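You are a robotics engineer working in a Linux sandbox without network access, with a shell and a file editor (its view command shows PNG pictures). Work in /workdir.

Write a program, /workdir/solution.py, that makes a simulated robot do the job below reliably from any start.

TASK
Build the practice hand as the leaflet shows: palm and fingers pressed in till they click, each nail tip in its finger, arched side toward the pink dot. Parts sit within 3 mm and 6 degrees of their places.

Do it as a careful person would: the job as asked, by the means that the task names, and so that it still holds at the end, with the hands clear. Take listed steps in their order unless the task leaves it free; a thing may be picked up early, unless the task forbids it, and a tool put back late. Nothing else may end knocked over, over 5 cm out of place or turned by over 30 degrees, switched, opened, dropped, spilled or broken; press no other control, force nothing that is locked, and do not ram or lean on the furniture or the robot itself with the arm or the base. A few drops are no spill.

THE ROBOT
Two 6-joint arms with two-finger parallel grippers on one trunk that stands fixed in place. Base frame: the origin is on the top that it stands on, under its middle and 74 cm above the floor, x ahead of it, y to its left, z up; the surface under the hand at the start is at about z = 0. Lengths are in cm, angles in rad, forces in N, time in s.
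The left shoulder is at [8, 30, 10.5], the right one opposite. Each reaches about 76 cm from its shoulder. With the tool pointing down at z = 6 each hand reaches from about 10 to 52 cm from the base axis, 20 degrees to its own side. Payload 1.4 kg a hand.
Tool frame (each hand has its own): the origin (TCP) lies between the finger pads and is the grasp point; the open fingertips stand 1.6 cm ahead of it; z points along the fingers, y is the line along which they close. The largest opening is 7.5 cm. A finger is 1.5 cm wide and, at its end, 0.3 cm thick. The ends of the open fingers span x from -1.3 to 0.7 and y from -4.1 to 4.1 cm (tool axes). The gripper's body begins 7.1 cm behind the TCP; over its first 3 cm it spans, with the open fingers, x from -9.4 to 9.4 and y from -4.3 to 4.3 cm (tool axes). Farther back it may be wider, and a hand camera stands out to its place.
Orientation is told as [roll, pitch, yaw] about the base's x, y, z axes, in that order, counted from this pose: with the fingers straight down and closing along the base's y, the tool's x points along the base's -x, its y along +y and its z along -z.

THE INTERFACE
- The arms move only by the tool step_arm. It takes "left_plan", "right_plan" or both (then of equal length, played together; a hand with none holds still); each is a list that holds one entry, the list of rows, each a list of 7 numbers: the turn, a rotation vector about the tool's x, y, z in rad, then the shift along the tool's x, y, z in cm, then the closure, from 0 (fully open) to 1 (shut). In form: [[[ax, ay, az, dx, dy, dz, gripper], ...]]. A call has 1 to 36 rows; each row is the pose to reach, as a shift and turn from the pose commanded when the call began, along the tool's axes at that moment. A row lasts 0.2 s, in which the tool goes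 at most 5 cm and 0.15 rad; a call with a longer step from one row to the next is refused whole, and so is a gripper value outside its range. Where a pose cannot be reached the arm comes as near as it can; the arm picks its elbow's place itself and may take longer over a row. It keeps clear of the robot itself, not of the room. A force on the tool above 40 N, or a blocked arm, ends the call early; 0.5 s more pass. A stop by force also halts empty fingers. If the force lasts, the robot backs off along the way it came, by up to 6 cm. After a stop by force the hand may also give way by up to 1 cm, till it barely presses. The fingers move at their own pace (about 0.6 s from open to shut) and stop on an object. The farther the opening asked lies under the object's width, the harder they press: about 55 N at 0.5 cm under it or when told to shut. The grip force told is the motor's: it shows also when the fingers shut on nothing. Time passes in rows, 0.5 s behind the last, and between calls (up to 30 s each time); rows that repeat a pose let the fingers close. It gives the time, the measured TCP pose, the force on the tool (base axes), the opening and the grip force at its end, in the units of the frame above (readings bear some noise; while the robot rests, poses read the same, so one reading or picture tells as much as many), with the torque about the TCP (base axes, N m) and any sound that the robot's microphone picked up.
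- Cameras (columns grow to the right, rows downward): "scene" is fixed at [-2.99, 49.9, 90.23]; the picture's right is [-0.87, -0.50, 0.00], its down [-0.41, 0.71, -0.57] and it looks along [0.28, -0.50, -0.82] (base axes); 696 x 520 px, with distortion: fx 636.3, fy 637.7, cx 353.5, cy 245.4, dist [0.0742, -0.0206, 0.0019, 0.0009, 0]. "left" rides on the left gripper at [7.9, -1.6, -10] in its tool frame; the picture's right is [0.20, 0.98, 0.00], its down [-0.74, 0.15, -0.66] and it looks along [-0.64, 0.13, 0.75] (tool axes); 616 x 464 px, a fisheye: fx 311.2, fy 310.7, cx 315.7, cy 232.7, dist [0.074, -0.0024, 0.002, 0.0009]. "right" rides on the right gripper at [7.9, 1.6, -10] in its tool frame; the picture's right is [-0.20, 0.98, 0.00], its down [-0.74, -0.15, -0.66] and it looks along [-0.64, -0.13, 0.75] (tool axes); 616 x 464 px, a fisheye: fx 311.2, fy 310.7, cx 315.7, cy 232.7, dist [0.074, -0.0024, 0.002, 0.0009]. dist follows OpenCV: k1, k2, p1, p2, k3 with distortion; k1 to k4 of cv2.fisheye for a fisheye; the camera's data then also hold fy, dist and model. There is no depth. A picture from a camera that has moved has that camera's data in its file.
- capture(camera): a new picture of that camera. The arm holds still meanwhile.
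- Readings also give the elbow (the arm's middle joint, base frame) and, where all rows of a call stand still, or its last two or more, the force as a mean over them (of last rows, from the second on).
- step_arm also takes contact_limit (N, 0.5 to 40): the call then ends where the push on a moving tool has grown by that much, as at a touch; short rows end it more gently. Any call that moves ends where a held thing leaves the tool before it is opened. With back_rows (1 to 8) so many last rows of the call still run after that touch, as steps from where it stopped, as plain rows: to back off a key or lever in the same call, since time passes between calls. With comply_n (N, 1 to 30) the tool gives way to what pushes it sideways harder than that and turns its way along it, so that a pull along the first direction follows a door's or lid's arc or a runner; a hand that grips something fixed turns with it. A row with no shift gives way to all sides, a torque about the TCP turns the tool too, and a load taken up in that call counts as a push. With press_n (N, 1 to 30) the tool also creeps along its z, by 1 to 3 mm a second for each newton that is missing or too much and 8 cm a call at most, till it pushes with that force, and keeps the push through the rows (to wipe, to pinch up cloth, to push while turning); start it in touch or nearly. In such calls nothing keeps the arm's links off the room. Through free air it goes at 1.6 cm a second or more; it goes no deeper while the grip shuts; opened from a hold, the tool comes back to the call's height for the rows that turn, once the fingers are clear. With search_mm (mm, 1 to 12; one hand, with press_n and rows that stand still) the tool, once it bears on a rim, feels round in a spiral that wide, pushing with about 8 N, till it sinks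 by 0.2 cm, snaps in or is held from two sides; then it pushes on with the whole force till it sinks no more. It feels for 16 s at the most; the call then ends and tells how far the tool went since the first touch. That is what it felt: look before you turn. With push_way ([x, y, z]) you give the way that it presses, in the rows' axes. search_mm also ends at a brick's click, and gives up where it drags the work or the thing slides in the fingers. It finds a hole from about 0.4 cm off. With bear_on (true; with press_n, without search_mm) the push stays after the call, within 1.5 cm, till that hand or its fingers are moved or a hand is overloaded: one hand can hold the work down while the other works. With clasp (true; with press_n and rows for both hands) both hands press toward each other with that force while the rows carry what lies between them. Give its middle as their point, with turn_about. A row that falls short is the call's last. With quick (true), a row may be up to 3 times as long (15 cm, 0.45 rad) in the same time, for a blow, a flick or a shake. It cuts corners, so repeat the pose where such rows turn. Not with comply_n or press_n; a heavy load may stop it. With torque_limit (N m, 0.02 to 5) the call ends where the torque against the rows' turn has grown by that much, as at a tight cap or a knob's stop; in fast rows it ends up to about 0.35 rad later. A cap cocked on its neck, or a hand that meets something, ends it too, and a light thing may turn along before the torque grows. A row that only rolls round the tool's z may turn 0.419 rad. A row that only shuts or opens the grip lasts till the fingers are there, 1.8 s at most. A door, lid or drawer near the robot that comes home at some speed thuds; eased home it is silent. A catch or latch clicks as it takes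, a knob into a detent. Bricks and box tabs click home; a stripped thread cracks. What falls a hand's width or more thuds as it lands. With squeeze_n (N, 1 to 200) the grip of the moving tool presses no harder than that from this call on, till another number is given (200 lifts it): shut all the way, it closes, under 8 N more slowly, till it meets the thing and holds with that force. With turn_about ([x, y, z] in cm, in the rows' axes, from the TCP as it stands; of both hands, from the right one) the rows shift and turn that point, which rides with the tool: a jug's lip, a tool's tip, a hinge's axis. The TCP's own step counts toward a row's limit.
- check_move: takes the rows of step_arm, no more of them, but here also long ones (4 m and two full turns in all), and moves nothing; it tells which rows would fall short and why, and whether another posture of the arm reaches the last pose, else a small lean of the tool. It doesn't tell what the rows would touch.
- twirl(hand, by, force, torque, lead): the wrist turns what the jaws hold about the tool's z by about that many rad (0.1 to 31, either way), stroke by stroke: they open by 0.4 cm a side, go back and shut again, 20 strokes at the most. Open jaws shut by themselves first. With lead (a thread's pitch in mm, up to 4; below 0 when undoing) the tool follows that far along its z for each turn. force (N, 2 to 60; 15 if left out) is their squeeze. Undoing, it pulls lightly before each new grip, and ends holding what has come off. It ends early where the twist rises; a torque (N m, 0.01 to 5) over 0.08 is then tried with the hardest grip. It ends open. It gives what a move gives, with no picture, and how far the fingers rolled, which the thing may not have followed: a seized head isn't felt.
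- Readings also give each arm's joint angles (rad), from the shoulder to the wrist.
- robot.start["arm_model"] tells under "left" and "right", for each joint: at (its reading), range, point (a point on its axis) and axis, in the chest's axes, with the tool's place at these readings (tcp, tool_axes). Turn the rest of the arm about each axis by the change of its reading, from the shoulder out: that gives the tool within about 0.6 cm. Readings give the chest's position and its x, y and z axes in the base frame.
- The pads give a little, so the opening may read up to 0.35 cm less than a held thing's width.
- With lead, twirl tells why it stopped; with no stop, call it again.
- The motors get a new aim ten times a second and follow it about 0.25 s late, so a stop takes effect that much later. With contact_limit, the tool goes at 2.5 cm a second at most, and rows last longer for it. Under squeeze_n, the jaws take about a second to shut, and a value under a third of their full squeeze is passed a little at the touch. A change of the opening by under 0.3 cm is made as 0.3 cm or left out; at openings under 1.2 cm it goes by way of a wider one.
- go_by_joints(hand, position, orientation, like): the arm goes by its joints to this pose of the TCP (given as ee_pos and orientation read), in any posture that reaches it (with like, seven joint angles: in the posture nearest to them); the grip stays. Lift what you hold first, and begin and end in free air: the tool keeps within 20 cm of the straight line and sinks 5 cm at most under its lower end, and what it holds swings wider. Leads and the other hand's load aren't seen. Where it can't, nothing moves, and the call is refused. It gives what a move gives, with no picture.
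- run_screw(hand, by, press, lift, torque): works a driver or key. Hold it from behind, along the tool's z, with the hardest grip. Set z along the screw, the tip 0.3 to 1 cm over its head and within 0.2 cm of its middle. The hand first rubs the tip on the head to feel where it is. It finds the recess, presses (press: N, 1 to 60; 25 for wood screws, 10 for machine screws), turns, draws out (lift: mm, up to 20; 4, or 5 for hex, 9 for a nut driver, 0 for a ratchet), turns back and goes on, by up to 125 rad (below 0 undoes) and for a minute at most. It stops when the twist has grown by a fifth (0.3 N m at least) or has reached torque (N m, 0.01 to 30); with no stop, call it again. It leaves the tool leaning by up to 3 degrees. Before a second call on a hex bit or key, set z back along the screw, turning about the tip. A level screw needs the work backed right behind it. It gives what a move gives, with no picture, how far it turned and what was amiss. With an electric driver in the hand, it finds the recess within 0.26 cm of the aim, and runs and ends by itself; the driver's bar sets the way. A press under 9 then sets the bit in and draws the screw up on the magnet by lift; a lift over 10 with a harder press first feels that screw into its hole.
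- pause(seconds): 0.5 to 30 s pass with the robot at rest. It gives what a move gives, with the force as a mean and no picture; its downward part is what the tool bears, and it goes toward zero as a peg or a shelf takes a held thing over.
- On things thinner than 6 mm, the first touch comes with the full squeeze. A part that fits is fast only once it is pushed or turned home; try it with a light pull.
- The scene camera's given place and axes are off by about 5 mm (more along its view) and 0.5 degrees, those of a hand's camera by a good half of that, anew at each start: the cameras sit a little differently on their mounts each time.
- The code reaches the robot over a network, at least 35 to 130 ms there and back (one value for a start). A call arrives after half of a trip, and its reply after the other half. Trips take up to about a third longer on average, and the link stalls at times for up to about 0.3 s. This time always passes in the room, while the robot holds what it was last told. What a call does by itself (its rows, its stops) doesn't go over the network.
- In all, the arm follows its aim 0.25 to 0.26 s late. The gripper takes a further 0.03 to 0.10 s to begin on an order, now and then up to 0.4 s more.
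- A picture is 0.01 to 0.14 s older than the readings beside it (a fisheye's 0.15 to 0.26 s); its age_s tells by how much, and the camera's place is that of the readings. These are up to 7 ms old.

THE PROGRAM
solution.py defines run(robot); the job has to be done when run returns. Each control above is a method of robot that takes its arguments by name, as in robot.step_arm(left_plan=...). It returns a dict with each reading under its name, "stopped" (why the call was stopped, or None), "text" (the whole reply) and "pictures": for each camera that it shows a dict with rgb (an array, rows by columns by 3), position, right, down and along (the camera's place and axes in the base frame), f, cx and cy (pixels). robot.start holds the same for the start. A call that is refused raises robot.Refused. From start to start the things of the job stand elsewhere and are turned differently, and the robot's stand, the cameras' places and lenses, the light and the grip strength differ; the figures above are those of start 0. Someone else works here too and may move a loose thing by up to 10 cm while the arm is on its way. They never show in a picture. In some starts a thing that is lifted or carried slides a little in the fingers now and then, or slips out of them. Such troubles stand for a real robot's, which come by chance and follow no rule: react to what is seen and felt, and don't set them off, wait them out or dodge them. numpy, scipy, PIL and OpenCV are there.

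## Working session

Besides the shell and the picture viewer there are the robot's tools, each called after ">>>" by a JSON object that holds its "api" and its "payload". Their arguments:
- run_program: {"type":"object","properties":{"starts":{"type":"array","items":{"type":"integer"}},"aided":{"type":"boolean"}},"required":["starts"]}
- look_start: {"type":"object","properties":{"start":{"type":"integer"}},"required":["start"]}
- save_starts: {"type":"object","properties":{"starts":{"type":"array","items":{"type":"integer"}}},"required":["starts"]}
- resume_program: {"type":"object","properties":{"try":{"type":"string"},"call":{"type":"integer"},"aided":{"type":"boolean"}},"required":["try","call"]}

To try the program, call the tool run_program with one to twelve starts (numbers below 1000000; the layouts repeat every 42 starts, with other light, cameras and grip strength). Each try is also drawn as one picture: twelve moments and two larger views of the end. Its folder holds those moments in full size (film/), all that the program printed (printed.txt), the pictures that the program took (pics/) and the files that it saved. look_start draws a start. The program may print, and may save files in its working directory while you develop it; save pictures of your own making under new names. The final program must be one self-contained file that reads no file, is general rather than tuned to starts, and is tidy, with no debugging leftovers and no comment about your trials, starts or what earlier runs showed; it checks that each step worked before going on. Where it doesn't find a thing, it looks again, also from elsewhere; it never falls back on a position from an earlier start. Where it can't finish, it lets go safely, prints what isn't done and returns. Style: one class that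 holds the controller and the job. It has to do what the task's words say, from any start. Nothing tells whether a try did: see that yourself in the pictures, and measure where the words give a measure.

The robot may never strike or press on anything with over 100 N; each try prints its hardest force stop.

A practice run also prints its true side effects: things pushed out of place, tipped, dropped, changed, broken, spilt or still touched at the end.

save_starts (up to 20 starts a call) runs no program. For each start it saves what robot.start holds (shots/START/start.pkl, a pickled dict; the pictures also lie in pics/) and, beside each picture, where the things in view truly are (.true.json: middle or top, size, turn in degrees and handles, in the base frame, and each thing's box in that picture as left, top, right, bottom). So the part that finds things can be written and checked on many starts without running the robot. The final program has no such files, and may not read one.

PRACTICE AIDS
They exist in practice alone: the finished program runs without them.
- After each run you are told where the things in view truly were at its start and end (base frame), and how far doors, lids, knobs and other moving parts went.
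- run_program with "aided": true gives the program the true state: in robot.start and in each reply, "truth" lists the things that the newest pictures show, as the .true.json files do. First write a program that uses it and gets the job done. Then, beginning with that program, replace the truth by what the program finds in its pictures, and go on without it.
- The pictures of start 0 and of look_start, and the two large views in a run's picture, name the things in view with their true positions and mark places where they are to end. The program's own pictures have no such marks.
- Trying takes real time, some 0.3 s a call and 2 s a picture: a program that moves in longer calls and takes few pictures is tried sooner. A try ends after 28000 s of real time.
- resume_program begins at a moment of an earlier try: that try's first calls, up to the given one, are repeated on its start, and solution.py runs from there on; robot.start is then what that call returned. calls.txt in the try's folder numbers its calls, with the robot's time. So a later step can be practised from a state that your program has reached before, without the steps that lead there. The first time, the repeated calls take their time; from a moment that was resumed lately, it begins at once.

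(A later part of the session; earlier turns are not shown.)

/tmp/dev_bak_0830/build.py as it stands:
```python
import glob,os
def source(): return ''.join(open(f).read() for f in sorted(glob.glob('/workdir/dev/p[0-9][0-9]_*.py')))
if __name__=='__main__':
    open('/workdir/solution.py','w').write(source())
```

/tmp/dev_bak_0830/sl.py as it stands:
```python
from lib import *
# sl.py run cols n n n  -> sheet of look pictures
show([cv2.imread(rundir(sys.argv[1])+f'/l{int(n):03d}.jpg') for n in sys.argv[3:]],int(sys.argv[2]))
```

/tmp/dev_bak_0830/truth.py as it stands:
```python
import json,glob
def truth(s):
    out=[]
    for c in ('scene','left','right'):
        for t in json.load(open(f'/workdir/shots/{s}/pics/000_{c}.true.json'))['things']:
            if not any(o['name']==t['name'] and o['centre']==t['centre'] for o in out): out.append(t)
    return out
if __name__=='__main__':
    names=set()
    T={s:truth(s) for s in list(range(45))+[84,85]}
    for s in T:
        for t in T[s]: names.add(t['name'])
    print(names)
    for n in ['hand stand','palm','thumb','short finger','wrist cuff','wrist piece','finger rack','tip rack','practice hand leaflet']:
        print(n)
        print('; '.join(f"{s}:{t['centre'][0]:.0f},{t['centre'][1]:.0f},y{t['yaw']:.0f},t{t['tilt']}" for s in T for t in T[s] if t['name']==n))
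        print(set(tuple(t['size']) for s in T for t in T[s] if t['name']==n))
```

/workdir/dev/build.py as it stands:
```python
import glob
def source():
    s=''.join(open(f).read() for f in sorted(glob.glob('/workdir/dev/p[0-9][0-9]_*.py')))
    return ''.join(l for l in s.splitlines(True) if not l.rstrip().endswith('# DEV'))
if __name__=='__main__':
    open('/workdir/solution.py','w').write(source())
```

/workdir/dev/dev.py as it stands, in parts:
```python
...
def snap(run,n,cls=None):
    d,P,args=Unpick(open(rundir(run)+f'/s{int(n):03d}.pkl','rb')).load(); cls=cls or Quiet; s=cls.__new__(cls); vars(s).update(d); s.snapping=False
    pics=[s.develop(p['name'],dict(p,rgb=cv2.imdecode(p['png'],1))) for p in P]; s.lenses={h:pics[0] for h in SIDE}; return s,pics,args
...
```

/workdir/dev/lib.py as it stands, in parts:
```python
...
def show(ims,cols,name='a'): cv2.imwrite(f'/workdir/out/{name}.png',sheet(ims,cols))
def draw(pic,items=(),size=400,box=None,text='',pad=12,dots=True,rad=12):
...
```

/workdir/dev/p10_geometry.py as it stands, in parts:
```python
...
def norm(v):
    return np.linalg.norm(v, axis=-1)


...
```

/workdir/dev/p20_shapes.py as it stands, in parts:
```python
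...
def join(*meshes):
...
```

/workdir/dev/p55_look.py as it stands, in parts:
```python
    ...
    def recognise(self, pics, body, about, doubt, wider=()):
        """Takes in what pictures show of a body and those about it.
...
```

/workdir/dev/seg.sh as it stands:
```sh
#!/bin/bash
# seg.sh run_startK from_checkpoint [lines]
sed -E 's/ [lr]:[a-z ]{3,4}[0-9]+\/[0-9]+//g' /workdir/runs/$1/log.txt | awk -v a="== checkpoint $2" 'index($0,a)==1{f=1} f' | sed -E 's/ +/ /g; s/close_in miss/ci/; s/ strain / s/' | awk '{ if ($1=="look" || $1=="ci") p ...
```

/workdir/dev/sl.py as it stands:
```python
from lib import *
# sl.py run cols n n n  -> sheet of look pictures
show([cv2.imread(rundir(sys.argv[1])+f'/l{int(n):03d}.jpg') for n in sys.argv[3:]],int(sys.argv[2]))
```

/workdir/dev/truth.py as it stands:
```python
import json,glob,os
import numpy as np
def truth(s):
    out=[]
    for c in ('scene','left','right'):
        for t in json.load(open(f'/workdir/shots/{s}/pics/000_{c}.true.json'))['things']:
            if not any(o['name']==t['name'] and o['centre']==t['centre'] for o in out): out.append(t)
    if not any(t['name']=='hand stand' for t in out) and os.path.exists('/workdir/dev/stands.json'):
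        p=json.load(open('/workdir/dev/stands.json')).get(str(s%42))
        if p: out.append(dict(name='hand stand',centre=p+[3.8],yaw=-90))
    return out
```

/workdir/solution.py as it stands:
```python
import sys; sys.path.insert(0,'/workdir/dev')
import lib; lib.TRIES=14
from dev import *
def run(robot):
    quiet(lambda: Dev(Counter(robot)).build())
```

>>> {"api": "run_program", "payload": {"starts": [49,46,55,43,47,11,14,36], "aided": true}}

```text
start 49: the program ran to its end; ended at 1398 s after 738 calls; force stops 0; side effects: none; picture: runs/033_start49/film.png
truly, at the start (base frame, cm): wrist cuff middle [22.6, 14.6, 0.5], turned -112.0 degrees; wrist piece middle [15.8, 24.2, 1.5], turned -80.0 degrees; yellow nail tip middle [27.3, 1.9, 2.2], turned -87.0 degrees; purple nail tip middle [27.9, -11.7, 2.2], turned -87.0 degrees; teal nail tip middle [27.4, -1.5, 2.2], turned -87.0 degrees; blue nail tip middle [27.7, -8.3, 2.2], turned -87.0 degrees; red nail tip middle [27.6, -4.9, 2.2], turned -87.0 degrees; palm middle [33.9, 39.3, 1.7], turned -149.0 degrees; long finger middle [43.8, -20.7, 5.3], turned -67.0 degrees; medium finger middle [39.0, -9.1, 4.8], turned -67.0 degrees; medium finger middle [42.2, -16.8, 4.8], turned -67.0 degrees; short finger middle [44.3, 3.8, 0.9], turned -111.0 degrees; thumb middle [15.9, -6.8, 0.9], turned -129.0 degrees; hand stand middle [36.0, 15.0, 3.8], turned -90.0 degrees; finger rack middle [40.6, -12.9, 0.9], turned -67.0 degrees; tip rack middle [27.6, -4.9, 0.7], turned -87.0 degrees
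truly, at the end (base frame, cm): wrist cuff middle [36.0, 15.0, 1.9], turned -90.0 degrees; wrist piece middle [36.0, 15.0, 3.9], turned 90.0 degrees; yellow nail tip middle [35.6, 16.1, 21.1], turned -88.0 degrees; purple nail tip middle [35.6, 18.3, 20.0], turned -86.0 degrees; teal nail tip middle [35.8, 13.9, 20.0], turned -86.0 degrees; blue nail tip middle [35.9, 11.7, 18.5], turned -88.0 degrees; red nail tip middle [35.4, 22.1, 14.7], turned -84.0 degrees; palm middle [36.0, 16.3, 9.4], turned -88.0 degrees; long finger middle [36.0, 16.1, 16.9], turned -88.0 degrees; medium finger middle [35.9, 18.3, 16.4], turned -86.0 degrees; medium finger middle [36.1, 13.9, 16.4], turned -86.0 degrees; short finger middle [36.1, 11.7, 15.6], turned -88.0 degrees; thumb middle [35.7, 21.5, 11.8], turned -86.0 degrees; hand stand middle [36.0, 15.0, 3.8], turned -90.0 degrees
The hand is built.
== checkpoint blue nail: call 729 t=1377

start 46: the program ran to its end; ended at 2262 s after 1238 calls; force stops 0; side effects: none; picture: runs/033_start46/film.png
truly, at the start (base frame, cm): wrist cuff middle [34.9, 40.8, 0.5], turned -5.0 degrees; wrist piece middle [24.4, 16.1, 1.5], turned 47.0 degrees; yellow nail tip middle [29.8, -15.7, 2.2], turned -98.0 degrees; purple nail tip middle [27.8, -29.1, 2.2], turned -98.0 degrees; teal nail tip middle [29.3, -19.1, 2.2], turned -98.0 degrees; blue nail tip middle [28.3, -25.8, 2.2], turned -98.0 degrees; red nail tip middle [28.8, -22.4, 2.2], turned -98.0 degrees; palm middle [44.0, 24.1, 1.7], turned -141.0 degrees; long finger middle [41.4, -24.7, 5.3], turned -84.0 degrees; medium finger middle [40.1, -12.2, 4.8], turned -84.0 degrees; medium finger middle [41.0, -20.5, 4.8], turned -84.0 degrees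; short finger middle [49.5, -14.5, 0.9], turned 128.0 degrees; thumb middle [24.2, 4.2, 0.9], turned -119.0 degrees; finger rack middle [40.6, -16.4, 0.9], turned -84.0 degrees; tip rack middle [28.8, -22.4, 0.7], turned -98.0 degrees; practice hand leaflet middle [65.9, -28.4, 13.3], turned -89.0 degrees
truly, at the end (base frame, cm): wrist cuff middle [36.0, 5.0, 1.9], turned 92.0 degrees; wrist piece middle [36.0, 5.0, 3.9], turned -90.0 degrees; yellow nail tip middle [35.7, 6.1, 21.1], turned -95.0 degrees; purple nail tip middle [35.6, 8.3, 20.0], turned -82.0 degrees; teal nail tip middle [35.7, 3.9, 20.0], turned -91.0 degrees; blue nail tip middle [35.7, 1.7, 18.5], turned -94.0 degrees; red nail tip middle [35.5, 12.0, 14.7], turned -88.0 degrees; palm middle [36.0, 6.3, 9.4], turned -89.0 degrees; long finger middle [36.0, 6.1, 16.9], turned -92.0 degrees; medium finger middle [35.9, 8.3, 16.4], turned -85.0 degrees; medium finger middle [36.0, 3.9, 16.4], turned -90.0 degrees; short finger middle [36.1, 1.7, 15.6], turned -90.0 degrees; thumb middle [35.9, 11.5, 11.8], turned -85.0 degrees; tip rack middle [28.8, -22.5, 0.7], turned -99.0 degrees; finger rack middle [40.6, -16.3, 0.9], turned -84.0 degrees
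cuff: the cuff doesn't go into its place
cuff: the cuff doesn't go into its place
cuff: the cuff doesn't go into its place
wrist piece: the wrist piece doesn't go into its place
short finger: the short finger is turned another way
short finger: the short finger doesn't go into its place
short finger: the short finger doesn't go into its place
short finger: the short finger is turned another way
short finger: the short finger is turned another way
short finger: the short finger is turned another way
short finger: the short finger is turned another way
purple nail: the purple nail doesn't go into its place
The hand is built.
== checkpoint blue nail: call 1232 t=2246

start 55: the program ran to its end; ended at 1574 s after 809 calls; force stops 0; side effects: none; picture: runs/033_start55/film.png
truly, at the start (base frame, cm): wrist cuff middle [48.3, 33.2, 0.5], turned 93.0 degrees; wrist piece middle [31.2, 45.7, 1.5], turned 27.0 degrees; yellow nail tip middle [34.7, 3.4, 2.2], turned -99.0 degrees; purple nail tip middle [32.5, -10.0, 2.2], turned -99.0 degrees; teal nail tip middle [34.2, 0.1, 2.2], turned -99.0 degrees; blue nail tip middle [33.1, -6.6, 2.2], turned -99.0 degrees; red nail tip middle [33.6, -3.3, 2.2], turned -99.0 degrees; palm middle [15.4, 49.2, 1.7], turned -139.0 degrees; long finger middle [41.4, -6.9, 5.3], turned -103.0 degrees; medium finger middle [44.2, 5.3, 4.8], turned -103.0 degrees; medium finger middle [42.3, -2.9, 4.8], turned -103.0 degrees; short finger middle [15.3, 5.0, 0.9], turned -47.0 degrees; thumb middle [49.2, 20.1, 0.9], turned -171.0 degrees; hand stand middle [36.0, 25.0, 3.8], turned -90.0 degrees; tip rack middle [33.6, -3.3, 0.7], turned -99.0 degrees; finger rack middle [43.3, 1.2, 0.9], turned -103.0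 degrees
truly, at the end (base frame, cm): wrist cuff middle [36.0, 25.0, 1.9], turned -90.0 degrees; wrist piece middle [36.0, 25.0, 3.9], turned -89.0 degrees; yellow nail tip middle [35.7, 26.1, 21.1], turned -93.0 degrees; purple nail tip middle [35.6, 28.3, 20.0], turned -89.0 degrees; teal nail tip middle [35.7, 23.9, 20.0], turned -89.0 degrees; blue nail tip middle [35.7, 21.7, 18.5], turned -91.0 degrees; red nail tip middle [35.6, 32.0, 14.7], turned -85.0 degrees; palm middle [36.0, 26.3, 9.4], turned -90.0 degrees; long finger middle [36.0, 26.1, 16.9], turned -90.0 degrees; medium finger middle [36.0, 28.3, 16.4], turned -89.0 degrees; medium finger middle [36.0, 23.9, 16.4], turned -90.0 degrees; short finger middle [36.0, 21.7, 15.6], turned -90.0 degrees; thumb middle [36.0, 31.5, 11.8], turned -88.0 degrees; hand stand middle [36.0, 25.0, 3.8], turned -90.0 degrees
palm: no free way for the right arm
The hand is built.
== checkpoint blue nail: call 800 t=1555

start 43: the program ran to its end; ended at 1669 s after 846 calls; force stops 0; side effects: none; picture: runs/033_start43/film.png
truly, at the start (base frame, cm): wrist cuff middle [47.4, 7.4, 0.5], turned 66.0 degrees; wrist piece middle [42.4, 28.6, 1.5], turned 21.0 degrees; yellow nail tip middle [29.1, -11.0, 2.2], turned -85.0 degrees; purple nail tip middle [30.4, -24.5, 2.2], turned -85.0 degrees; teal nail tip middle [29.4, -14.3, 2.2], turned -85.0 degrees; blue nail tip middle [30.1, -21.1, 2.2], turned -85.0 degrees; red nail tip middle [29.7, -17.7, 2.2], turned -85.0 degrees; palm middle [18.5, -3.5, 1.7], turned -30.0 degrees; long finger middle [40.9, -25.4, 5.3], turned -98.0 degrees; medium finger middle [42.7, -12.9, 4.8], turned -98.0 degrees; medium finger middle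 [41.5, -21.2, 4.8], turned -98.0 degrees; short finger middle [49.7, -18.3, 0.9], turned 159.0 degrees; thumb middle [30.9, 27.3, 0.9], turned 23.0 degrees; finger rack middle [42.1, -17.1, 0.9], turned -98.0 degrees; tip rack middle [29.7, -17.7, 0.7], turned -85.0 degrees; hand stand middle [36.0, 5.0, 3.8], turned -90.0 degrees
truly, at the end (base frame, cm): wrist cuff middle [36.0, 5.0, 1.9], turned 90.0 degrees; wrist piece middle [36.0, 5.0, 3.9], turned -91.0 degrees; yellow nail tip middle [35.7, 6.1, 21.1], turned -94.0 degrees; purple nail tip middle [35.7, 8.3, 20.0], turned -92.0 degrees; teal nail tip middle [35.7, 3.9, 20.0], turned -92.0 degrees; blue nail tip middle [35.7, 1.7, 18.5], turned -90.0 degrees; red nail tip middle [35.7, 12.1, 14.7], turned -86.0 degrees; palm middle [36.0, 6.3, 9.4], turned -90.0 degrees; long finger middle [36.0, 6.1, 16.9], turned -90.0 degrees; medium finger middle [36.0, 8.3, 16.4], turned -92.0 degrees; medium finger middle [36.0, 3.9, 16.4], turned -91.0 degrees; short finger middle [36.0, 1.7, 15.6], turned -90.0 degrees; thumb middle [36.0, 11.5, 11.8], turned -88.0 degrees; tip rack middle [29.8, -17.8, 0.7], turned -84.0 degrees; finger rack middle [42.1, -17.1, 0.9], turned -99.0 degrees
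purple nail: the purple nail doesn't show in the jaws
The hand is built.
== checkpoint blue nail: call 837 t=1648

start 47: the program ran to its end; ended at 1881 s after 914 calls; force stops 0; side effects: none; picture: runs/033_start47/film.png
truly, at the start (base frame, cm): wrist cuff middle [4.1, 11.6, 0.5], turned 76.0 degrees; wrist piece middle [10.9, -7.1, 1.5], turned -6.0 degrees; yellow nail tip middle [36.3, -20.6, 2.2], turned -19.0 degrees; purple nail tip middle [49.2, -25.0, 2.2], turned -19.0 degrees; teal nail tip middle [39.5, -21.7, 2.2], turned -19.0 degrees; blue nail tip middle [46.0, -23.9, 2.2], turned -19.0 degrees; red nail tip middle [42.7, -22.8, 2.2], turned -19.0 degrees; palm middle [14.7, 7.4, 1.7], turned 30.0 degrees; long finger middle [53.4, -19.5, 5.3], turned -52.0 degrees; medium finger middle [45.6, -9.6, 4.8], turned -52.0 degrees; medium finger middle [50.8, -16.2, 4.8], turned -52.0 degrees; short finger middle [61.7, -12.8, 0.9], turned 105.0 degrees; thumb middle [46.6, 6.7, 0.9], turned -142.0 degrees; tip rack middle [42.7, -22.8, 0.7], turned -19.0 degrees; finger rack middle [48.2, -12.9, 0.9], turned -52.0 degrees; hand stand middle [29.0, 0.7, 3.8], turned -45.0 degrees
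truly, at the end (base frame, cm): wrist cuff middle [29.0, 0.7, 1.9], turned -44.0 degrees; wrist piece middle [29.0, 0.7, 3.9], turned -45.0 degrees; yellow nail tip middle [28.0, 1.2, 21.1], turned -43.0 degrees; purple nail tip middle [26.4, 2.8, 20.0], turned -39.0 degrees; teal nail tip middle [29.6, -0.3, 20.0], turned -45.0 degrees; blue nail tip middle [31.1, -1.9, 18.5], turned -43.0 degrees; red nail tip middle [23.7, 5.4, 14.7], turned -44.0 degrees; palm middle [28.1, 1.6, 9.4], turned -44.0 degrees; long finger middle [28.2, 1.5, 16.9], turned -45.0 degrees; medium finger middle [26.6, 3.0, 16.4], turned -42.0 degrees; medium finger middle [29.8, -0.1, 16.4], turned -45.0 degrees; short finger middle [31.4, -1.6, 15.6], turned -44.0 degrees; thumb middle [24.3, 5.3, 11.8], turned -44.0 degrees; tip rack middle [42.9, -22.9, 0.7], turned -18.0 degrees
short finger: the short finger is turned another way
The hand is built.
== checkpoint blue nail: call 902 t=1857

start 11: the program ran to its end; ended at 1717 s after 904 calls; force stops 0; side effects: none; picture: runs/033_start11/film.png
truly, at the start (base frame, cm): wrist cuff middle [14.8, -17.6, 0.5], turned -54.0 degrees; wrist piece middle [14.6, -5.0, 1.5], turned -153.0 degrees; yellow nail tip middle [26.1, -23.6, 2.2], turned -95.0 degrees; purple nail tip middle [24.8, -37.2, 2.2], turned -95.0 degrees; teal nail tip middle [25.7, -27.0, 2.2], turned -95.0 degrees; blue nail tip middle [25.1, -33.8, 2.2], turned -95.0 degrees; red nail tip middle [25.4, -30.4, 2.2], turned -95.0 degrees; palm middle [42.7, 3.9, 1.7], turned 1.0 degrees; long finger middle [33.3, -43.3, 5.3], turned -88.0 degrees; medium finger middle [32.8, -30.7, 4.8], turned -88.0 degrees; medium finger middle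 [33.1, -39.1, 4.8], turned -88.0 degrees; short finger middle [19.2, -45.4, 0.9], turned 125.0 degrees; thumb middle [44.1, -24.8, 0.9], turned 17.0 degrees; finger rack middle [33.0, -34.9, 0.9], turned -88.0 degrees; tip rack middle [25.4, -30.4, 0.7], turned -95.0 degrees; practice hand leaflet middle [60.8, -29.5, 13.3], turned -90.0 degrees
truly, at the end (base frame, cm): wrist cuff middle [31.0, -10.0, 1.9], turned -90.0 degrees; wrist piece middle [31.0, -10.0, 3.9], turned -91.0 degrees; yellow nail tip middle [30.7, -8.9, 21.1], turned -91.0 degrees; purple nail tip middle [30.7, -6.6, 20.0], turned -94.0 degrees; teal nail tip middle [30.7, -11.1, 20.0], turned -90.0 degrees; blue nail tip middle [30.7, -13.3, 18.5], turned -89.0 degrees; red nail tip middle [30.7, -2.9, 14.7], turned -88.0 degrees; palm middle [31.0, -8.7, 9.4], turned -90.0 degrees; long finger middle [31.0, -8.9, 16.9], turned -90.0 degrees; medium finger middle [31.0, -6.7, 16.4], turned -92.0 degrees; medium finger middle [31.0, -11.1, 16.4], turned -90.0 degrees; short finger middle [31.0, -13.3, 15.6], turned -90.0 degrees; thumb middle [31.0, -3.4, 11.8], turned -87.0 degrees; finger rack middle [33.0, -34.9, 0.9], turned -88.0 degrees; tip rack middle [25.4, -30.4, 0.7], turned -95.0 degrees; practice hand leaflet middle [60.8, -29.5, 13.3], turned -90.0 degrees
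teal nail: the teal nail doesn't show in the jaws
blue nail: the blue nail doesn't show in the jaws
The hand is built.
== checkpoint blue nail: call 892 t=1689

start 14: the program ran to its end; ended at 1756 s after 894 calls; force stops 0; side effects: none; picture: runs/033_start14/film.png
truly, at the start (base frame, cm): wrist cuff middle [29.8, 20.9, 0.5], turned -2.0 degrees; wrist piece middle [34.8, 29.9, 1.5], turned -130.0 degrees; yellow nail tip middle [11.1, -9.5, 2.2], turned -65.0 degrees; purple nail tip middle [17.0, -21.8, 2.2], turned -65.0 degrees; teal nail tip middle [12.6, -12.6, 2.2], turned -65.0 degrees; blue nail tip middle [15.5, -18.7, 2.2], turned -65.0 degrees; red nail tip middle [14.1, -15.6, 2.2], turned -65.0 degrees; palm middle [42.6, 7.5, 1.7], turned 62.0 degrees; long finger middle [31.3, -22.6, 5.3], turned -128.0 degrees; medium finger middle [39.0, -12.6, 4.8], turned -128.0 degrees; medium finger middle [33.9, -19.3, 4.8], turned -128.0 degrees; short finger middle [29.5, -34.3, 0.9], turned -68.0 degrees; thumb middle [13.1, 18.5, 0.9], turned 170.0 degrees; finger rack middle [36.4, -15.9, 0.9], turned -128.0 degrees; hand stand middle [26.0, 10.0, 3.8], turned -90.0 degrees; practice hand leaflet middle [61.4, -7.7, 13.3], turned -90.0 degrees
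truly, at the end (base frame, cm): wrist piece middle [26.0, 10.0, 3.9], turned 91.0 degrees; yellow nail tip middle [25.7, 11.1, 21.1], turned -91.0 degrees; purple nail tip middle [25.7, 13.3, 20.0], turned -90.0 degrees; teal nail tip middle [25.6, 8.9, 20.0], turned -89.0 degrees; blue nail tip middle [25.7, 6.7, 18.5], turned -91.0 degrees; red nail tip middle [25.7, 17.1, 14.7], turned -87.0 degrees; palm middle [26.0, 11.3, 9.4], turned -90.0 degrees; long finger middle [26.0, 11.1, 16.9], turned -90.0 degrees; medium finger middle [26.0, 13.3, 16.4], turned -89.0 degrees; medium finger middle [26.0, 8.9, 16.4], turned -90.0 degrees; short finger middle [26.0, 6.7, 15.6], turned -91.0 degrees; thumb middle [26.0, 16.5, 11.8], turned -89.0 degrees; finger rack middle [36.4, -15.9, 0.9], turned -128.0 degrees
thumb: the jaws don't get to the thumb
short finger: the right arm was stopped: None
short finger: the right arm was stopped: None
short finger: the right arm was stopped: None
short finger: the right arm was stopped: None
short finger: the right arm was stopped: None
short finger: the right arm was stopped: None
short finger: the right arm was stopped: None
purple nail: the jaws don't get to the purple nail
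The hand is built.
== checkpoint blue nail: call 882 t=1730

start 36: the program ran to its end; ended at 1649 s after 812 calls; force stops 0; side effects: none; picture: runs/033_start36/film.png
truly, at the start (base frame, cm): wrist cuff middle [19.3, 7.6, 0.5], turned -51.0 degrees; wrist piece middle [16.4, 17.3, 1.5], turned 109.0 degrees; yellow nail tip middle [17.8, -13.2, 2.2], turned -57.0 degrees; purple nail tip middle [25.2, -24.6, 2.2], turned -57.0 degrees; teal nail tip middle [19.6, -16.0, 2.2], turned -57.0 degrees; blue nail tip middle [23.4, -21.7, 2.2], turned -57.0 degrees; red nail tip middle [21.5, -18.9, 2.2], turned -57.0 degrees; palm middle [42.5, 23.8, 1.7], turned -1.0 degrees; long finger middle [35.2, -26.4, 5.3], turned -99.0 degrees; medium finger middle [37.1, -13.9, 4.8], turned -99.0 degrees; medium finger middle [35.9, -22.3, 4.8], turned -99.0 degrees; short finger middle [45.8, 6.0, 0.9], turned 20.0 degrees; thumb middle [37.3, -30.1, 0.9], turned 114.0 degrees; finger rack middle [36.5, -18.1, 0.9], turned -99.0 degrees; tip rack middle [21.5, -18.9, 0.7], turned -57.0 degrees; practice hand leaflet middle [63.3, -19.1, 13.3], turned -81.0 degrees
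truly, at the end (base frame, cm): wrist cuff middle [31.0, 5.0, 1.9], turned -89.0 degrees; wrist piece middle [31.0, 5.0, 3.9], turned 89.0 degrees; yellow nail tip middle [30.7, 6.1, 21.1], turned -93.0 degrees; purple nail tip middle [30.7, 8.3, 20.0], turned -91.0 degrees; teal nail tip middle [30.7, 3.9, 20.0], turned -92.0 degrees; blue nail tip middle [30.7, 1.7, 18.5], turned -91.0 degrees; red nail tip middle [30.7, 12.1, 14.7], turned -89.0 degrees; palm middle [31.0, 6.3, 9.4], turned -90.0 degrees; long finger middle [31.0, 6.1, 16.9], turned -90.0 degrees; medium finger middle [31.0, 8.3, 16.4], turned -90.0 degrees; medium finger middle [31.0, 3.9, 16.4], turned -90.0 degrees; short finger middle [31.0, 1.7, 15.6], turned -90.0 degrees; thumb middle [31.0, 11.5, 11.8], turned -91.0 degrees; finger rack middle [36.5, -18.1, 0.9], turned -99.0 degrees; tip rack middle [21.7, -18.8, 0.7], turned -59.0 degrees
wrist piece: the jaws don't get to the wrist piece
The hand is built.
== checkpoint blue nail: call 800 t=1623
```

```bash
cd /workdir/dev; python build.py; cp ../solution.py /workdir/dev/sol_v1.py; wc ../solution.py; cat > yw.py <<'EOF'
import re,glob,sys
for f in sorted(glob.glob(f'/workdir/runs/{sys.argv[1]}_*/log.txt')):
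    out=[];d=r=p=None;w=0
    for l in open(f):
        g=lambda: re.findall(r'-?\d+\.\d',l.split('(')[-1])[5]
        if l.startswith('   down'): d=g()
        if l.startswith('   peck'): p=g()
        if l.startswith('   wriggle'): w+=1
        if l.startswith('   released'): r=g()
        if l.startswith('== checkpoint') and d: out.append(f"{l.split()[2][:3]} {'w'*(w>0)}{p}/{d}/{r}"); w=0
    print(f.split('start')[1].split('/')[0],' | '.join(out[2:]))
EOF
python yw.py 033; grep -h "   roll" ../runs/033_start*/log.txt | awk '{printf "%s;",$0}' | sed 's/   roll //g' | cut -c1-3000
```

```text
  2257  14679 118739 ../solution.py
11 pal -0.1/-0.2/-0.1 | ind 0.0/-0.4/-0.9 | mid 0.1/-0.0/-1.2 | rin 0.3/0.2/-0.3 | thu w-0.2/2.6/2.7 | sho -0.0/-0.2/-0.3 | red 0.5/0.8/-0.9 | pur -0.1/0.0/-1.4 | yel 0.0/0.5/0.0 | tea 0.2/0.6/-0.3 | blu 0.5/0.7/0.5
14 pal -0.2/0.0/0.3 | ind -0.6/-0.8/1.3 | mid -0.3/-0.2/-0.6 | rin -0.1/0.1/-4.8 | thu -0.4/-0.1/-0.0 | sho -0.2/-0.2/-0.9 | red -0.1/-0.1/0.7 | pur 0.4/0.5/0.1 | yel 0.4/0.6/-0.2 | tea 1.0/1.7/2.3 | blu 0.3/0.5/-0.5
36 pal -0.1/-0.1/0.1 | ind 0.2/0.1/0.4 | mid 0.1/0.1/-6.7 | rin 0.4/0.4/-5.2 | thu 0.2/0.5/1.3 | sho 0.4/0.8/-0.8 | red -0.5/-0.9/-0.8 | pur -0.2/-1.0/-0.6 | yel 0.2/0.1/-0.7 | tea 0.7/1.1/-0.2 | blu 0.2/0.1/-0.4
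43 pal 0.0/0.0/-0.0 | ind 0.2/0.3/-1.0 | mid -0.2/-0.2/-0.1 | rin -0.2/-0.3/-1.2 | thu 0.2/0.7/2.3 | sho 0.1/0.3/3.5 | red -0.6/-0.6/-0.9 | pur 0.1/0.2/0.0 | yel 0.2/0.1/-0.5 | tea -0.0/0.1/0.1 | blu 0.3/0.7/-0.1
46 pal 0.2/-0.0/0.1 | ind w-0.5/2.3/3.6 | mid w0.1/-2.6/-2.4 | rin 0.3/-0.0/-4.3 | thu w0.7/3.6/3.8 | sho w0.2/0.0/-0.0 | red -1.8/-2.6/-2.5 | pur w-0.2/2.4/1.6 | yel 0.2/0.4/-1.2 | tea 0.2/0.5/-0.2 | blu 0.4/1.4/-0.9
47 pal -0.6/-0.5/0.7 | ind -0.4/-0.9/2.2 | mid -0.0/-0.0/-0.8 | rin 0.3/0.2/0.3 | thu -0.2/-0.2/4.2 | sho -0.2/-0.5/-1.7 | red -0.6/-0.6/0.1 | pur 0.2/0.5/1.6 | yel -0.1/-0.2/1.1 | tea 0.1/0.4/0.6 | blu 0.5/0.7/2.2
49 pal w0.0/2.4/2.7 | ind -0.0/-0.3/1.7 | mid -0.2/-0.1/-0.5 | rin w-0.1/2.3/2.2 | thu 0.2/0.3/1.3 | sho 0.1/0.2/0.1 | red 0.0/-0.0/0.5 | pur 0.4/0.6/0.2 | yel 0.0/0.2/0.6 | tea 0.5/1.1/0.7 | blu 0.7/1.1/1.0
55 pal 0.1/0.1/0.6 | ind -0.0/-0.5/0.5 | mid 0.1/0.1/-0.3 | rin 0.3/0.4/-0.1 | thu 0.3/0.5/2.0 | sho -0.1/0.1/0.8 | red -0.0/-0.2/-0.0 | pur 0.2/0.4/-0.2 | yel -0.1/-0.3/-0.6 | tea 0.7/1.3/0.1 | blu w-0.2/2.7/0.4
[-4, -22, -28, -17, -19, -21, -19];[-11, -28, -23, -20, -23, -30, -21];[-29, -28, -37];[-31, -35, -45];[-37, -34, -45];[-24, -20, -25];[-2, 1, -2];[-6, 3, -12];[-20, -25, -18];[-38, -51, -37];[-8, -11, -11, -15, -15, -3, -4];[-7, -19, -23, -12, -20, -17, -20];[-25, -16, -22];[-30, -21, -25];[-39, -38, -31];[-31, -22, -19];[-26, -21, -18];[-11, -22, -22, -22, -24, -21, -3];[-21, -30, -24, -21, -30, -26, -5];[-37, -25, -23];[-44, -31, -31];[-50, -52, -51];[-4, -18, -27];[-12, -26, -38];[-3, -18, -20, -13, -16, -21, -21];[-7, -31, -31, -27, -29, -31, -25];[-50, -35, -47];[-50, -38, -50];[-65, -59, -61];[-36, -30, -27];[-32, -33, -30];[-31, -27, -29];[-35, -30, -26];[-7, 3, -7];[-31, -23, -25];[-40, -30, -27];[-34, -27, -20];[-9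, -15, -39, -33, -32, -31, -3];[-15, -29, -35, -32, -35, -34, 1];[-39, -50, -44];[-40, -58, -42];[-42, -35, -45];[-33, -4, -29];[-6, 25, -11];[-34, -21, -35];[-26, -18, -40];[4, -5, -15];[-2, -3, -11];[4, -4, -10];[10, 7, -11];[15, 10, -9];[-8, -22, -16];[-4, -18, -16];[13, -13, 5];[-6, 10, -5];[-17, -7, -15];[-19, -4, -29];[-11, 3, 2];[-1, 21, 17];[-5, -26, -21];[-15, -29, -28];[-34, -43, -29];[-4, 1, -3];[-8, -4, -13];[-23, -16, -13];[-27, -14, -21];[-7, -17, -29, -30, -22, -20, -19];[-3, -39, -42, -34, -38, -45, 0];[3, -1, 10, 10, 2, 2, -10];[-3, -4, -5, -7, -12, -15, -1];[-19, -24, -24, -23, -26, -21, -13];[-16, -27, -34, -39, -36, -31, -27];[-19, -27, -30];[-10, -35, -27];[-23, -45, -34];[-55, -59, -50];[-17, -14, -20];[-25, -26, -37];[-18, -20, -19];[-14, -13, -22];[-7, -18, -19, -15, -20, -20, -6];[-2, -20, -24, -16, -27, -19, -25];[-28, -15, -25];[-24, -15, -21];[-48, -47, -44];[-30, -29, -40];[-20, -26, -30];[-16, -18, -13, -12, -16, -15, 0];[-21, -16, -21, -11, -22, -16, -4];[-20, -21, -18];[-19, -19, -20];[-30, -12, -25];[-25, -9, -27];[-7, 6, -8];[-21, -15, -28];[-26, -23, -34];[-26, -30, -38];
```

```bash
cd /workdir/dev; W=200 ./seg.sh 033_start46 survey 62; head -40 ../runs/033_start46/log.txt | grep -E "cal|errors" | tr '\n' ';'
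```

```text
== checkpoint survey: call 74 t=155
errors stand:1.7,2 leafl:2.1,2 finge:1.6,2 tip r:0.8,2 cuff:2.4,5 wrist:1.8,1 palm:1.9,2 thumb:2.8,11 short:1.7,7
 search 10 cuff+2.1/73,2.1/72
 look 11 cuff q0.72 try0 s15;pick cuff left 1.3 tool z [ 0.259 0. -0.966] y [0. 1. 0.]
 look 12 cuff q0.79 try0 s9; ci 2.2 [-0.044 0.705 -0.768]; ci 0 [ 1.443 -0.636 -2.345]; ci 0 [-0.086 0.993 -1.907]; ci 0 [ 0.041 -0.69 -1.909]; ci 0 [-0.411 0.402 -1.94 ]; grasp width 4.68 4.76
 look 13 cuff q0.78 try0 s1;held 0.8 False
 look 14 cuff q0.70 try0 s26; look 15 cuff q0.73 try0 s24; peck 0 miss ( -0.1 0.5 1.1|-0.0 -0.3 -0.3) off ( -1.9 -0.4 5.1| 0.9 -0.6 -0.5)
 look 16 cuff q0.73 try0 s10; peck 1 miss ( -0.0 -0.9 5.9| 0.1 -0.1 -0.0) off ( -0.4 -1.0 -0.7| 0.6 -0.1 -0.3)
 wriggle 1 ( -0.4 -0.1 -1.5| 0.8 -0.2 2.2)
 wriggle -1 ( 0.8 -0.4 0.6| 0.9 -0.2 -3.2)
 wriggle 2 ( -0.9 0.0 -1.5| 0.8 -0.1 4.9)
 wriggle -2 ( 0.6 0.4 1.3| 1.2 -0.3 -5.3)
 wriggle 3 ( -0.5 0.1 -1.2| 0.9 -0.4 7.6)
 wriggle -3 ( 0.2 0.6 1.6| 1.2 -0.1 -7.9)
 look 17 cuff q0.74 try0 s12; peck 2 miss ( -0.0 -0.5 6.5|-0.4 -0.3 0.1) off ( -0.1 -0.9 -0.9|-0.2 0.1 -0.4)
 wriggle 1 ( -0.3 0.4 -2.1|-0.2 0.3 1.9)
 wriggle -1 ( 1.7 0.4 0.8| 0.4 -0.3 -3.2)
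 wriggle 2 ( 0.3 0.2 -2.1|-0.1 0.0 4.8)
 wriggle -2 ( 1.1 0.5 1.1| 0.3 -0.2 -5.7)
 wriggle 3 ( 0.2 0.7 -1.9| 0.1 -0.0 7.2)
 wriggle -3 ( 0.9 1.2 1.5| 0.6 -0.1 -8.2)
 look 18 cuff q0.72 try0 s6; peck 3 miss ( 0.4 0.8 6.1| 0.2 -0.4 0.0) off ( -0.2 0.5 -0.5|-0.0 -0.4 -0.2)
 look 19 cuff q0.72 try0 s8; peck 4 miss ( 0.9 0.6 5.8| 0.3 -0.3 0.0) off ( 1.0 0.3 -0.5| 0.1 -0.3 -0.5)
 look 20 cuff q0.74 try0 s8; peck 5 miss ( -0.7 0.9 5.7| 0.3 -0.1 -0.2) off ( -0.8 0.9 -0.5|-0.3 -0.2 0.1)
 look 21 cuff q0.74 try0 s5; peck 6 miss ( -0.5 -1.5 6.1| 0.0 0.0 0.1) off ( -0.5 -1.6 -0.5|-0.4 -0.1 0.2)
 look 22 cuff q0.74 try0 s3; peck 7 miss ( -0.5 -0.7 5.9| 0.1 0.2 0.1) off ( -0.6 -0.8 -0.5|-0.1 0.2 0.2)
 look 23 cuff q0.74 try0 s2; peck 8 miss ( -0.2 0.2 6.0| 0.0 0.1 -0.0) off ( -0.3 0.2 -0.5| 0.1 0.0 0.0)
 look 24 cuff q0.74 try0 s2; peck 9 miss ( -0.2 0.4 6.0| 0.1 0.2 0.2) off ( -0.3 0.3 -0.6| 0.2 0.1 0.3)
cuff: the cuff doesn't go into its place
held 2.5 False
 look 25 cuff q0.73 try0 s11; look 26 cuff q0.74 try0 s9; peck 0 miss ( -1.2 -0.1 1.1|-0.0 -0.0 -0.2) off ( -1.5 -0.6 4.4|-0.1 0.1 -0.4)
 look 27 cuff q0.75 try0 s5; peck 1 miss ( 0.0 0.1 5.3|-0.1 -0.1 0.0) off ( -0.3 0.0 -0.9|-0.2 0.2 0.3)
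 wriggle 1 ( -0.0 0.2 -1.3|-0.3 0.4 2.6)
 wriggle -1 ( -0.3 1.2 0.1|-0.0 0.3 -2.4)
 wriggle 2 ( 0.5 0.9 -1.1| 0.1 0.0 5.5)
 wriggle -2 ( -0.1 1.6 0.4| 0.1 0.2 -4.9)
 wriggle 3 ( 0.2 1.4 -1.2| 0.1 -0.1 7.9)
 wriggle -3 ( -0.2 2.5 0.8| 0.4 0.2 -7.3)
 look 28 cuff q0.75 try0 s7; peck 2 miss ( 0.5 0.9 5.3| 0.3 -0.3 0.1) off ( 0.8 0.5 -1.2| 0.4 0.2 0.2)
 wriggle 1 ( 1.1 1.8 -1.6| 0.8 0.0 2.7)
 wriggle -1 ( 1.3 3.8 -0.2| 1.2 -0.0 -2.6)
 look 29 cuff q0.76 try0 s6; peck 3 miss ( 0.3 -0.9 5.6| 0.2 -0.1 -0.1) off ( 0.1 -0.8 -0.9|-0.0 -0.3 0.3)
 wriggle 1 ( 0.9 -0.4 -1.3| 0.2 -0.5 2.7)
 wriggle -1 ( 0.7 0.5 0.7| 0.5 -0.6 -2.3)
 wriggle 2 ( 0.9 -0.0 -1.3| 0.2 -0.6 5.5)
 wriggle -2 ( 0.5 0.8 0.8| 0.6 -0.4 -5.0)
 wriggle 3 ( 1.1 -0.1 -1.3| 0.1 -0.5 8.0)
 wriggle -3 ( -0.2 0.8 0.7| 0.5 -0.1 -7.4)
 look 30 cuff q0.74 try0 s7; peck 4 miss ( -0.6 -0.7 5.8|-0.2 -0.1 0.3) off ( -0.7 -0.8 -0.9|-0.3 0.1 0.1)
 wriggle 1 ( -0.1 -0.7 -1.6|-0.2 0.2 2.6)
 wriggle -1 ( -0.2 0.7 0.6| 0.2 0.0 -2.4)
 wriggle 2 ( -0.2 -0.7 -1.2|-0.2 -0.0 5.2)
 wriggle -2 ( -0.6 0.9 0.8| 0.6 0.0 -5.2)
 wriggle 3 ( -0.1 -0.9 -1.1|-0.3 0.1 7.9)
 wriggle -3 ( -0.9 0.9 0.9| 0.4 0.1 -7.5)
 look 31 cuff q0.75 try0 s7; peck 5 miss ( 0.6 0.1 5.4|-0.2 0.0 -0.2) off ( 1.0 -0.1 -1.1|-0.0 0.2 -0.3)
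 wriggle 1 ( 0.6 0.2 -1.1|-0.0 0.4 2.2)
 wriggle -1 ( 1.3 1.6 0.7| 0.6 -0.1 -2.9)
 wriggle 2 ( 1.1 0.2 -1.4| 0.1 0.2 4.9)
 wriggle -2 ( 0.8 1.6 0.9| 0.7 0.2 -5.3)
 wriggle 3 ( 1.1 0.7 -1.4| 0.0 0.1 7.3)
 wriggle -3 ( -0.2 2.2 0.9| 0.7 0.6 -7.9)
   cal left 0.75 1;   cal left 0.56 24;   cal left 0.54 8;   cal left 0.54 6;   cal left 0.48 4;   cal left 0.77 44;   cal left 0.65 8;   cal left 0.51 1;   cal left 0.56 23;   cal right 0.82 4;   cal right 0.75 1;   cal right 0.81 2;   cal right 0.79 1;   cal right 0.80 2;== checkpoint survey: call 74 t=155;errors stand:1.7,2 leafl:2.1,2 finge:1.6,2 tip r:0.8,2 cuff:2.4,5 wrist:1.8,1 palm:1.9,2 thumb:2.8,11 short:1.7,7;
```

```bash
cd /workdir/dev; grep -E "look (1[45]|2[0-6]|3[0-9]|4[0-9]|5[0-9]|6[0-9]) " ../runs/033_start46/log.txt | cut -c7-120 | sed -n '1,4p;12,14p;24,60p' | grep -v "^$" | head -40; python sl.py 033_start46 2 15 23
```

```text
look 14 cuff q0.70 try0 strain 26 l:stan68/239 l:cuff78/221 r:stan82/170 r:cuff57/94
look 15 cuff q0.73 try0 strain 24 l:stan68/230 l:cuff77/225 r:stan83/162 r:cuff68/93
look 20 cuff q0.74 try0 strain 8 l:stan67/234 l:cuff76/221 r:stan82/165 r:cuff72/88
look 21 cuff q0.74 try0 strain 5 l:stan66/236 l:cuff77/221 r:stan82/164 r:cuff72/89
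look 32 cuff q0.75 try0 strain 8 l:stan70/229 l:cuff78/221 r:stan75/194 r:cuff74/85
look 33 cuff q0.75 try0 strain 6 l:stan69/233 l:cuff77/221 r:stan77/194 r:cuff75/83
look 34 cuff q0.75 try0 strain 8 l:stan69/230 l:cuff76/226 r:stan76/194 r:cuff77/82
look 44 cuff q0.74 try0 strain 6 l:stan70/229 l:cuff75/227 r:stan80/206 r:cuff75/77
look 45 cuff q0.74 try0 strain 6 l:stan70/230 l:cuff75/227 r:stan81/206 r:cuff75/74
look 46 cuff q0.74 try0 strain 5 l:stan70/229 l:cuff75/226 r:stan80/207 r:cuff75/78
look 47 cuff q0.76 try0 strain 8 l:cuff78/226
look 48 cuff q0.76 try1 strain 49 r:cuff76/225 l:cuff79/225
look 49 cuff q0.79 try0 strain 10 r:cuff81/250 l:cuff80/191
look 50 cuff q0.77 try0 strain 26 r:stan78/249 r:cuff81/254 l:stan51/198 l:cuff71/82
look 51 cuff q0.74 try0 strain 23 r:stan76/254 r:cuff80/254 l:stan51/174 l:cuff62/91
look 52 cuff q0.75 try0 strain 9 r:stan77/256 r:cuff80/256 l:stan48/173 l:cuff64/82
look 53 cuff q0.75 try0 strain 12 r:stan75/264 r:cuff79/256 l:stan47/164 l:cuff68/82
look 54 cuff q0.66 try0 strain 23 r:stan63/381 r:cuff67/220 l:stan47/124 l:cuff71/47
look 55 cuff q0.65 try0 strain 18 r:stan76/376 r:cuff75/185 l:stan48/136 l:cuff47/81
look 57 wrist  q0.81 try0 strain 2 l:wris84/171
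look 58 wrist  q0.81 try1 strain 38 l:wris83/198
look 59 wrist  q0.79 try0 strain 1 l:wris81/219
look 60 wrist  q0.69 try1 strain 57 l:stan70/221 l:cuff77/141 l:wris74/222 r:stan77/186 r:cuff81/89 r:wris61/77
look 61 wrist  q0.70 try1 strain 35 l:stan72/222 l:cuff78/147 l:wris72/221 r:stan77/175 r:cuff79/89 r:wris71/86
look 62 wrist  q0.72 try0 strain 17 l:stan70/226 l:cuff77/147 l:wris71/231 r:stan78/171 r:cuff81/87 r:wris79/85
look 63 wrist  q0.70 try0 strain 25 l:stan72/224 l:cuff77/150 l:wris69/230 r:stan77/173 r:cuff81/88 r:wris79/85
look 64 wrist  q0.71 try0 strain 24 l:stan75/223 l:cuff77/148 l:wris69/230 r:stan76/171 r:cuff80/89 r:wris80/86
look 65 wrist  q0.69 try0 strain 23 l:stan74/224 l:cuff77/147 l:wris66/233 r:stan77/170 r:cuff81/89 r:wris79/85
look 66 wrist  q0.68 try0 strain 17 l:stan73/222 l:cuff79/147 l:wris66/234 r:stan78/169 r:cuff81/90 r:wris80/85
look 67 wrist  q0.71 try0 strain 25 l:stan75/221 l:cuff77/148 l:wris69/232 r:stan77/169 r:cuff81/89 r:wris80/86
look 68 wrist  q0.70 try0 strain 24 l:stan75/222 l:cuff78/149 l:wris68/231 r:stan76/168 r:cuff82/89 r:wris82/85
look 69 wrist  q0.71 try1 strain 34 l:stan75/225 l:cuff76/146 l:wris69/230 r:stan78/169 r:cuff81/90 r:wris82/88
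```

View /workdir/out/a.png

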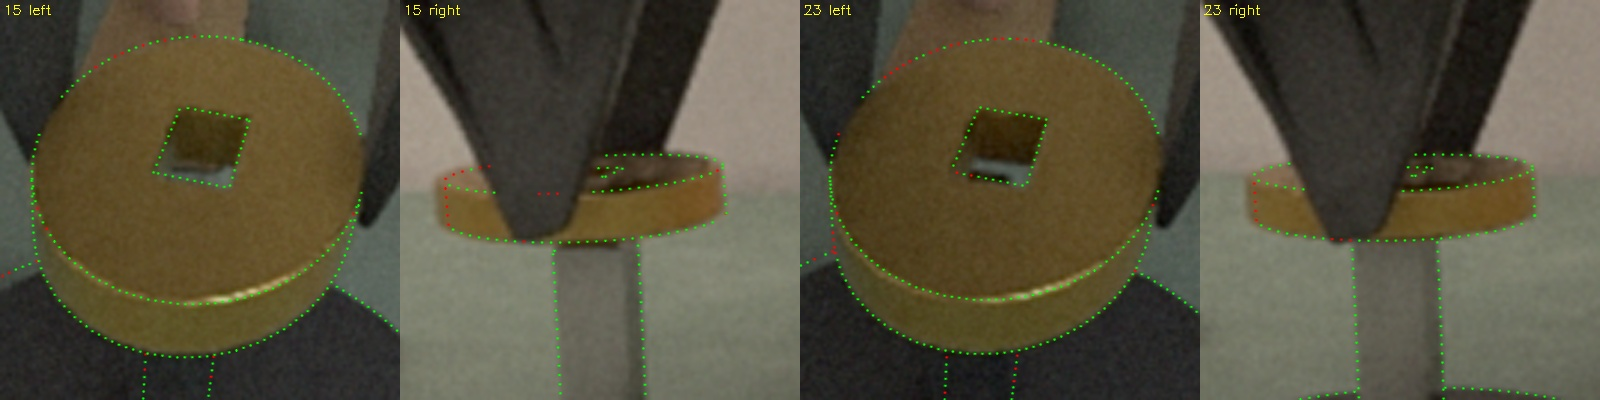

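```bash
cd /workdir/dev; cat > v1.py <<'EOF'
from dev import *
run=sys.argv[1]; ims=[]
for n in sys.argv[2:]:
    s,pics,args=snap(run,n); body,about,doubt=args
    ok=s.recognise(pics,body,about,doubt); print(n,ok,s.last[:2],[(i.pic['name'][0],i.body.name,round(i.score,2),i.count) for i in s.last[2].items])
    ims+=[draw(p,s.last[2].items,500,text=f'{n} {p["name"]}',rad=12) for p in pics]
show(ims,4 if len(ims)>2 else 2)
EOF
python v1.py 033_start46 50
```

```text
50 True (np.float64(0.7704549517036803), 0) [('r', 'stand', np.float64(0.78), 249), ('r', 'cuff', np.float64(0.81), 254), ('l', 'stand', np.float64(0.51), 198), ('l', 'cuff', np.float64(0.71), 82)]
```

View /workdir/out/a.png

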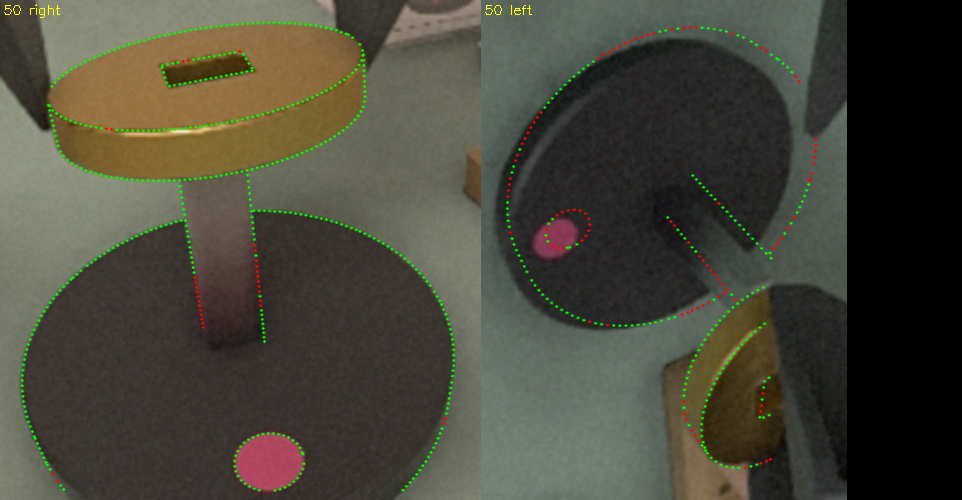

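```bash
cd /workdir/dev; cat > nz.py <<'EOF'
from dev import *
for run in sorted(glob.glob('/workdir/runs/033_*')):
    fs=sorted(glob.glob(run+'/s*.pkl')); done=set()
    for f in fs[3::7]:
        s,pics,args=snap(run.split('/')[-1],f[-7:-4])
        for p in pics:
            if p['name'] in done: continue
            done.add(p['name'])
            rgb=p['rgb'].astype(np.float32); hp=rgb-cv2.GaussianBlur(rgb,(0,0),2); L=cv2.blur(rgb.mean(-1),(5,5))[60:-60,60:-60]; hp=hp[60:-60,60:-60]
            o=[]
            for a,b in ((25,60),(60,100),(100,170)):
                k=(L>a)&(L<b); o.append(' '.join('%.1f'%x for x in 1.48*np.median(abs(hp[k]@OPPONENT.T),0)) if k.sum()>500 else '-')
            prof=cv2.blur(p['soft'],(1,3))@OPPONENT.T; rise=norm(prof[:,2:]-prof[:,1:-1]*.5-prof[:,:-2]*.5)[60:-60,60:-60]
            print(run[-7:],p['name'],'gain',s.gains[p['name']].round(2),' | '.join(o),' rise med %.2f'%np.median(rise))
        if len(done)==2: break
EOF
python nz.py
```

```text
start11 right gain [0.91 0.98 1.06] 1.5 1.3 0.7 | 1.5 1.5 0.8 | 1.1 1.3 0.7  rise med 1.09
start11 left gain [1.03 1.08 1.13] 3.0 1.9 1.1 | 3.3 2.2 1.2 | 1.8 1.7 0.9  rise med 1.65
start14 left gain [0.91 0.93 0.98] 1.8 1.8 0.9 | 2.4 2.1 1.1 | 1.6 1.7 0.9  rise med 1.37
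start14 right gain [0.9  0.91 0.95] 2.7 2.1 1.2 | 3.1 2.6 1.4 | 2.3 2.1 1.2  rise med 1.83
start36 left gain [1.   1.01 1.11] 1.9 1.7 0.9 | 1.5 1.6 0.9 | 1.4 1.6 0.8  rise med 1.33
start36 right gain [1.13 1.16 1.27] 3.2 2.5 1.4 | 2.5 2.5 1.3 | 2.4 2.4 1.3  rise med 2.38
start43 left gain [0.82 0.83 0.83] 1.3 1.2 0.6 | 1.2 1.3 0.6 | 1.0 1.2 0.6  rise med 0.76
start43 right gain [0.98 1.   1.02] 1.0 1.0 0.5 | 1.6 1.5 0.7 | 0.8 1.0 0.5  rise med 0.79
start46 left gain [1.17 1.15 1.21] 3.1 2.4 1.2 | 2.0 2.2 1.1 | 2.0 2.1 1.1  rise med 2.05
start46 right gain [1.08 1.2  1.36] 2.8 2.1 1.2 | 3.0 2.2 1.2 | 2.0 1.9 1.1  rise med 1.97
start47 right gain [0.98 1.   1.02] 1.4 1.2 0.6 | 1.4 1.6 0.9 | 0.9 1.1 0.6  rise med 0.94
start47 left gain [1.01 1.   1.03] 1.3 1.3 0.7 | 1.2 1.3 0.7 | 0.9 1.1 0.6  rise med 1.02
start49 left gain [0.91 0.95 1.01] 1.4 1.4 0.7 | 1.3 1.4 0.7 | 1.2 1.4 0.7  rise med 1.05
start49 right gain [1.3  1.27 1.32] 1.5 1.2 0.6 | 1.1 1.2 0.6 | 1.1 1.1 0.6  rise med 1.25
start55 right gain [1.06 1.07 1.14] 2.8 2.1 1.1 | 2.6 2.2 1.2 | 1.8 1.9 1.0  rise med 1.82
start55 left gain [0.94 0.94 0.96] 1.6 1.6 0.8 | 1.3 1.4 0.8 | 1.3 1.5 0.8  rise med 1.09
```

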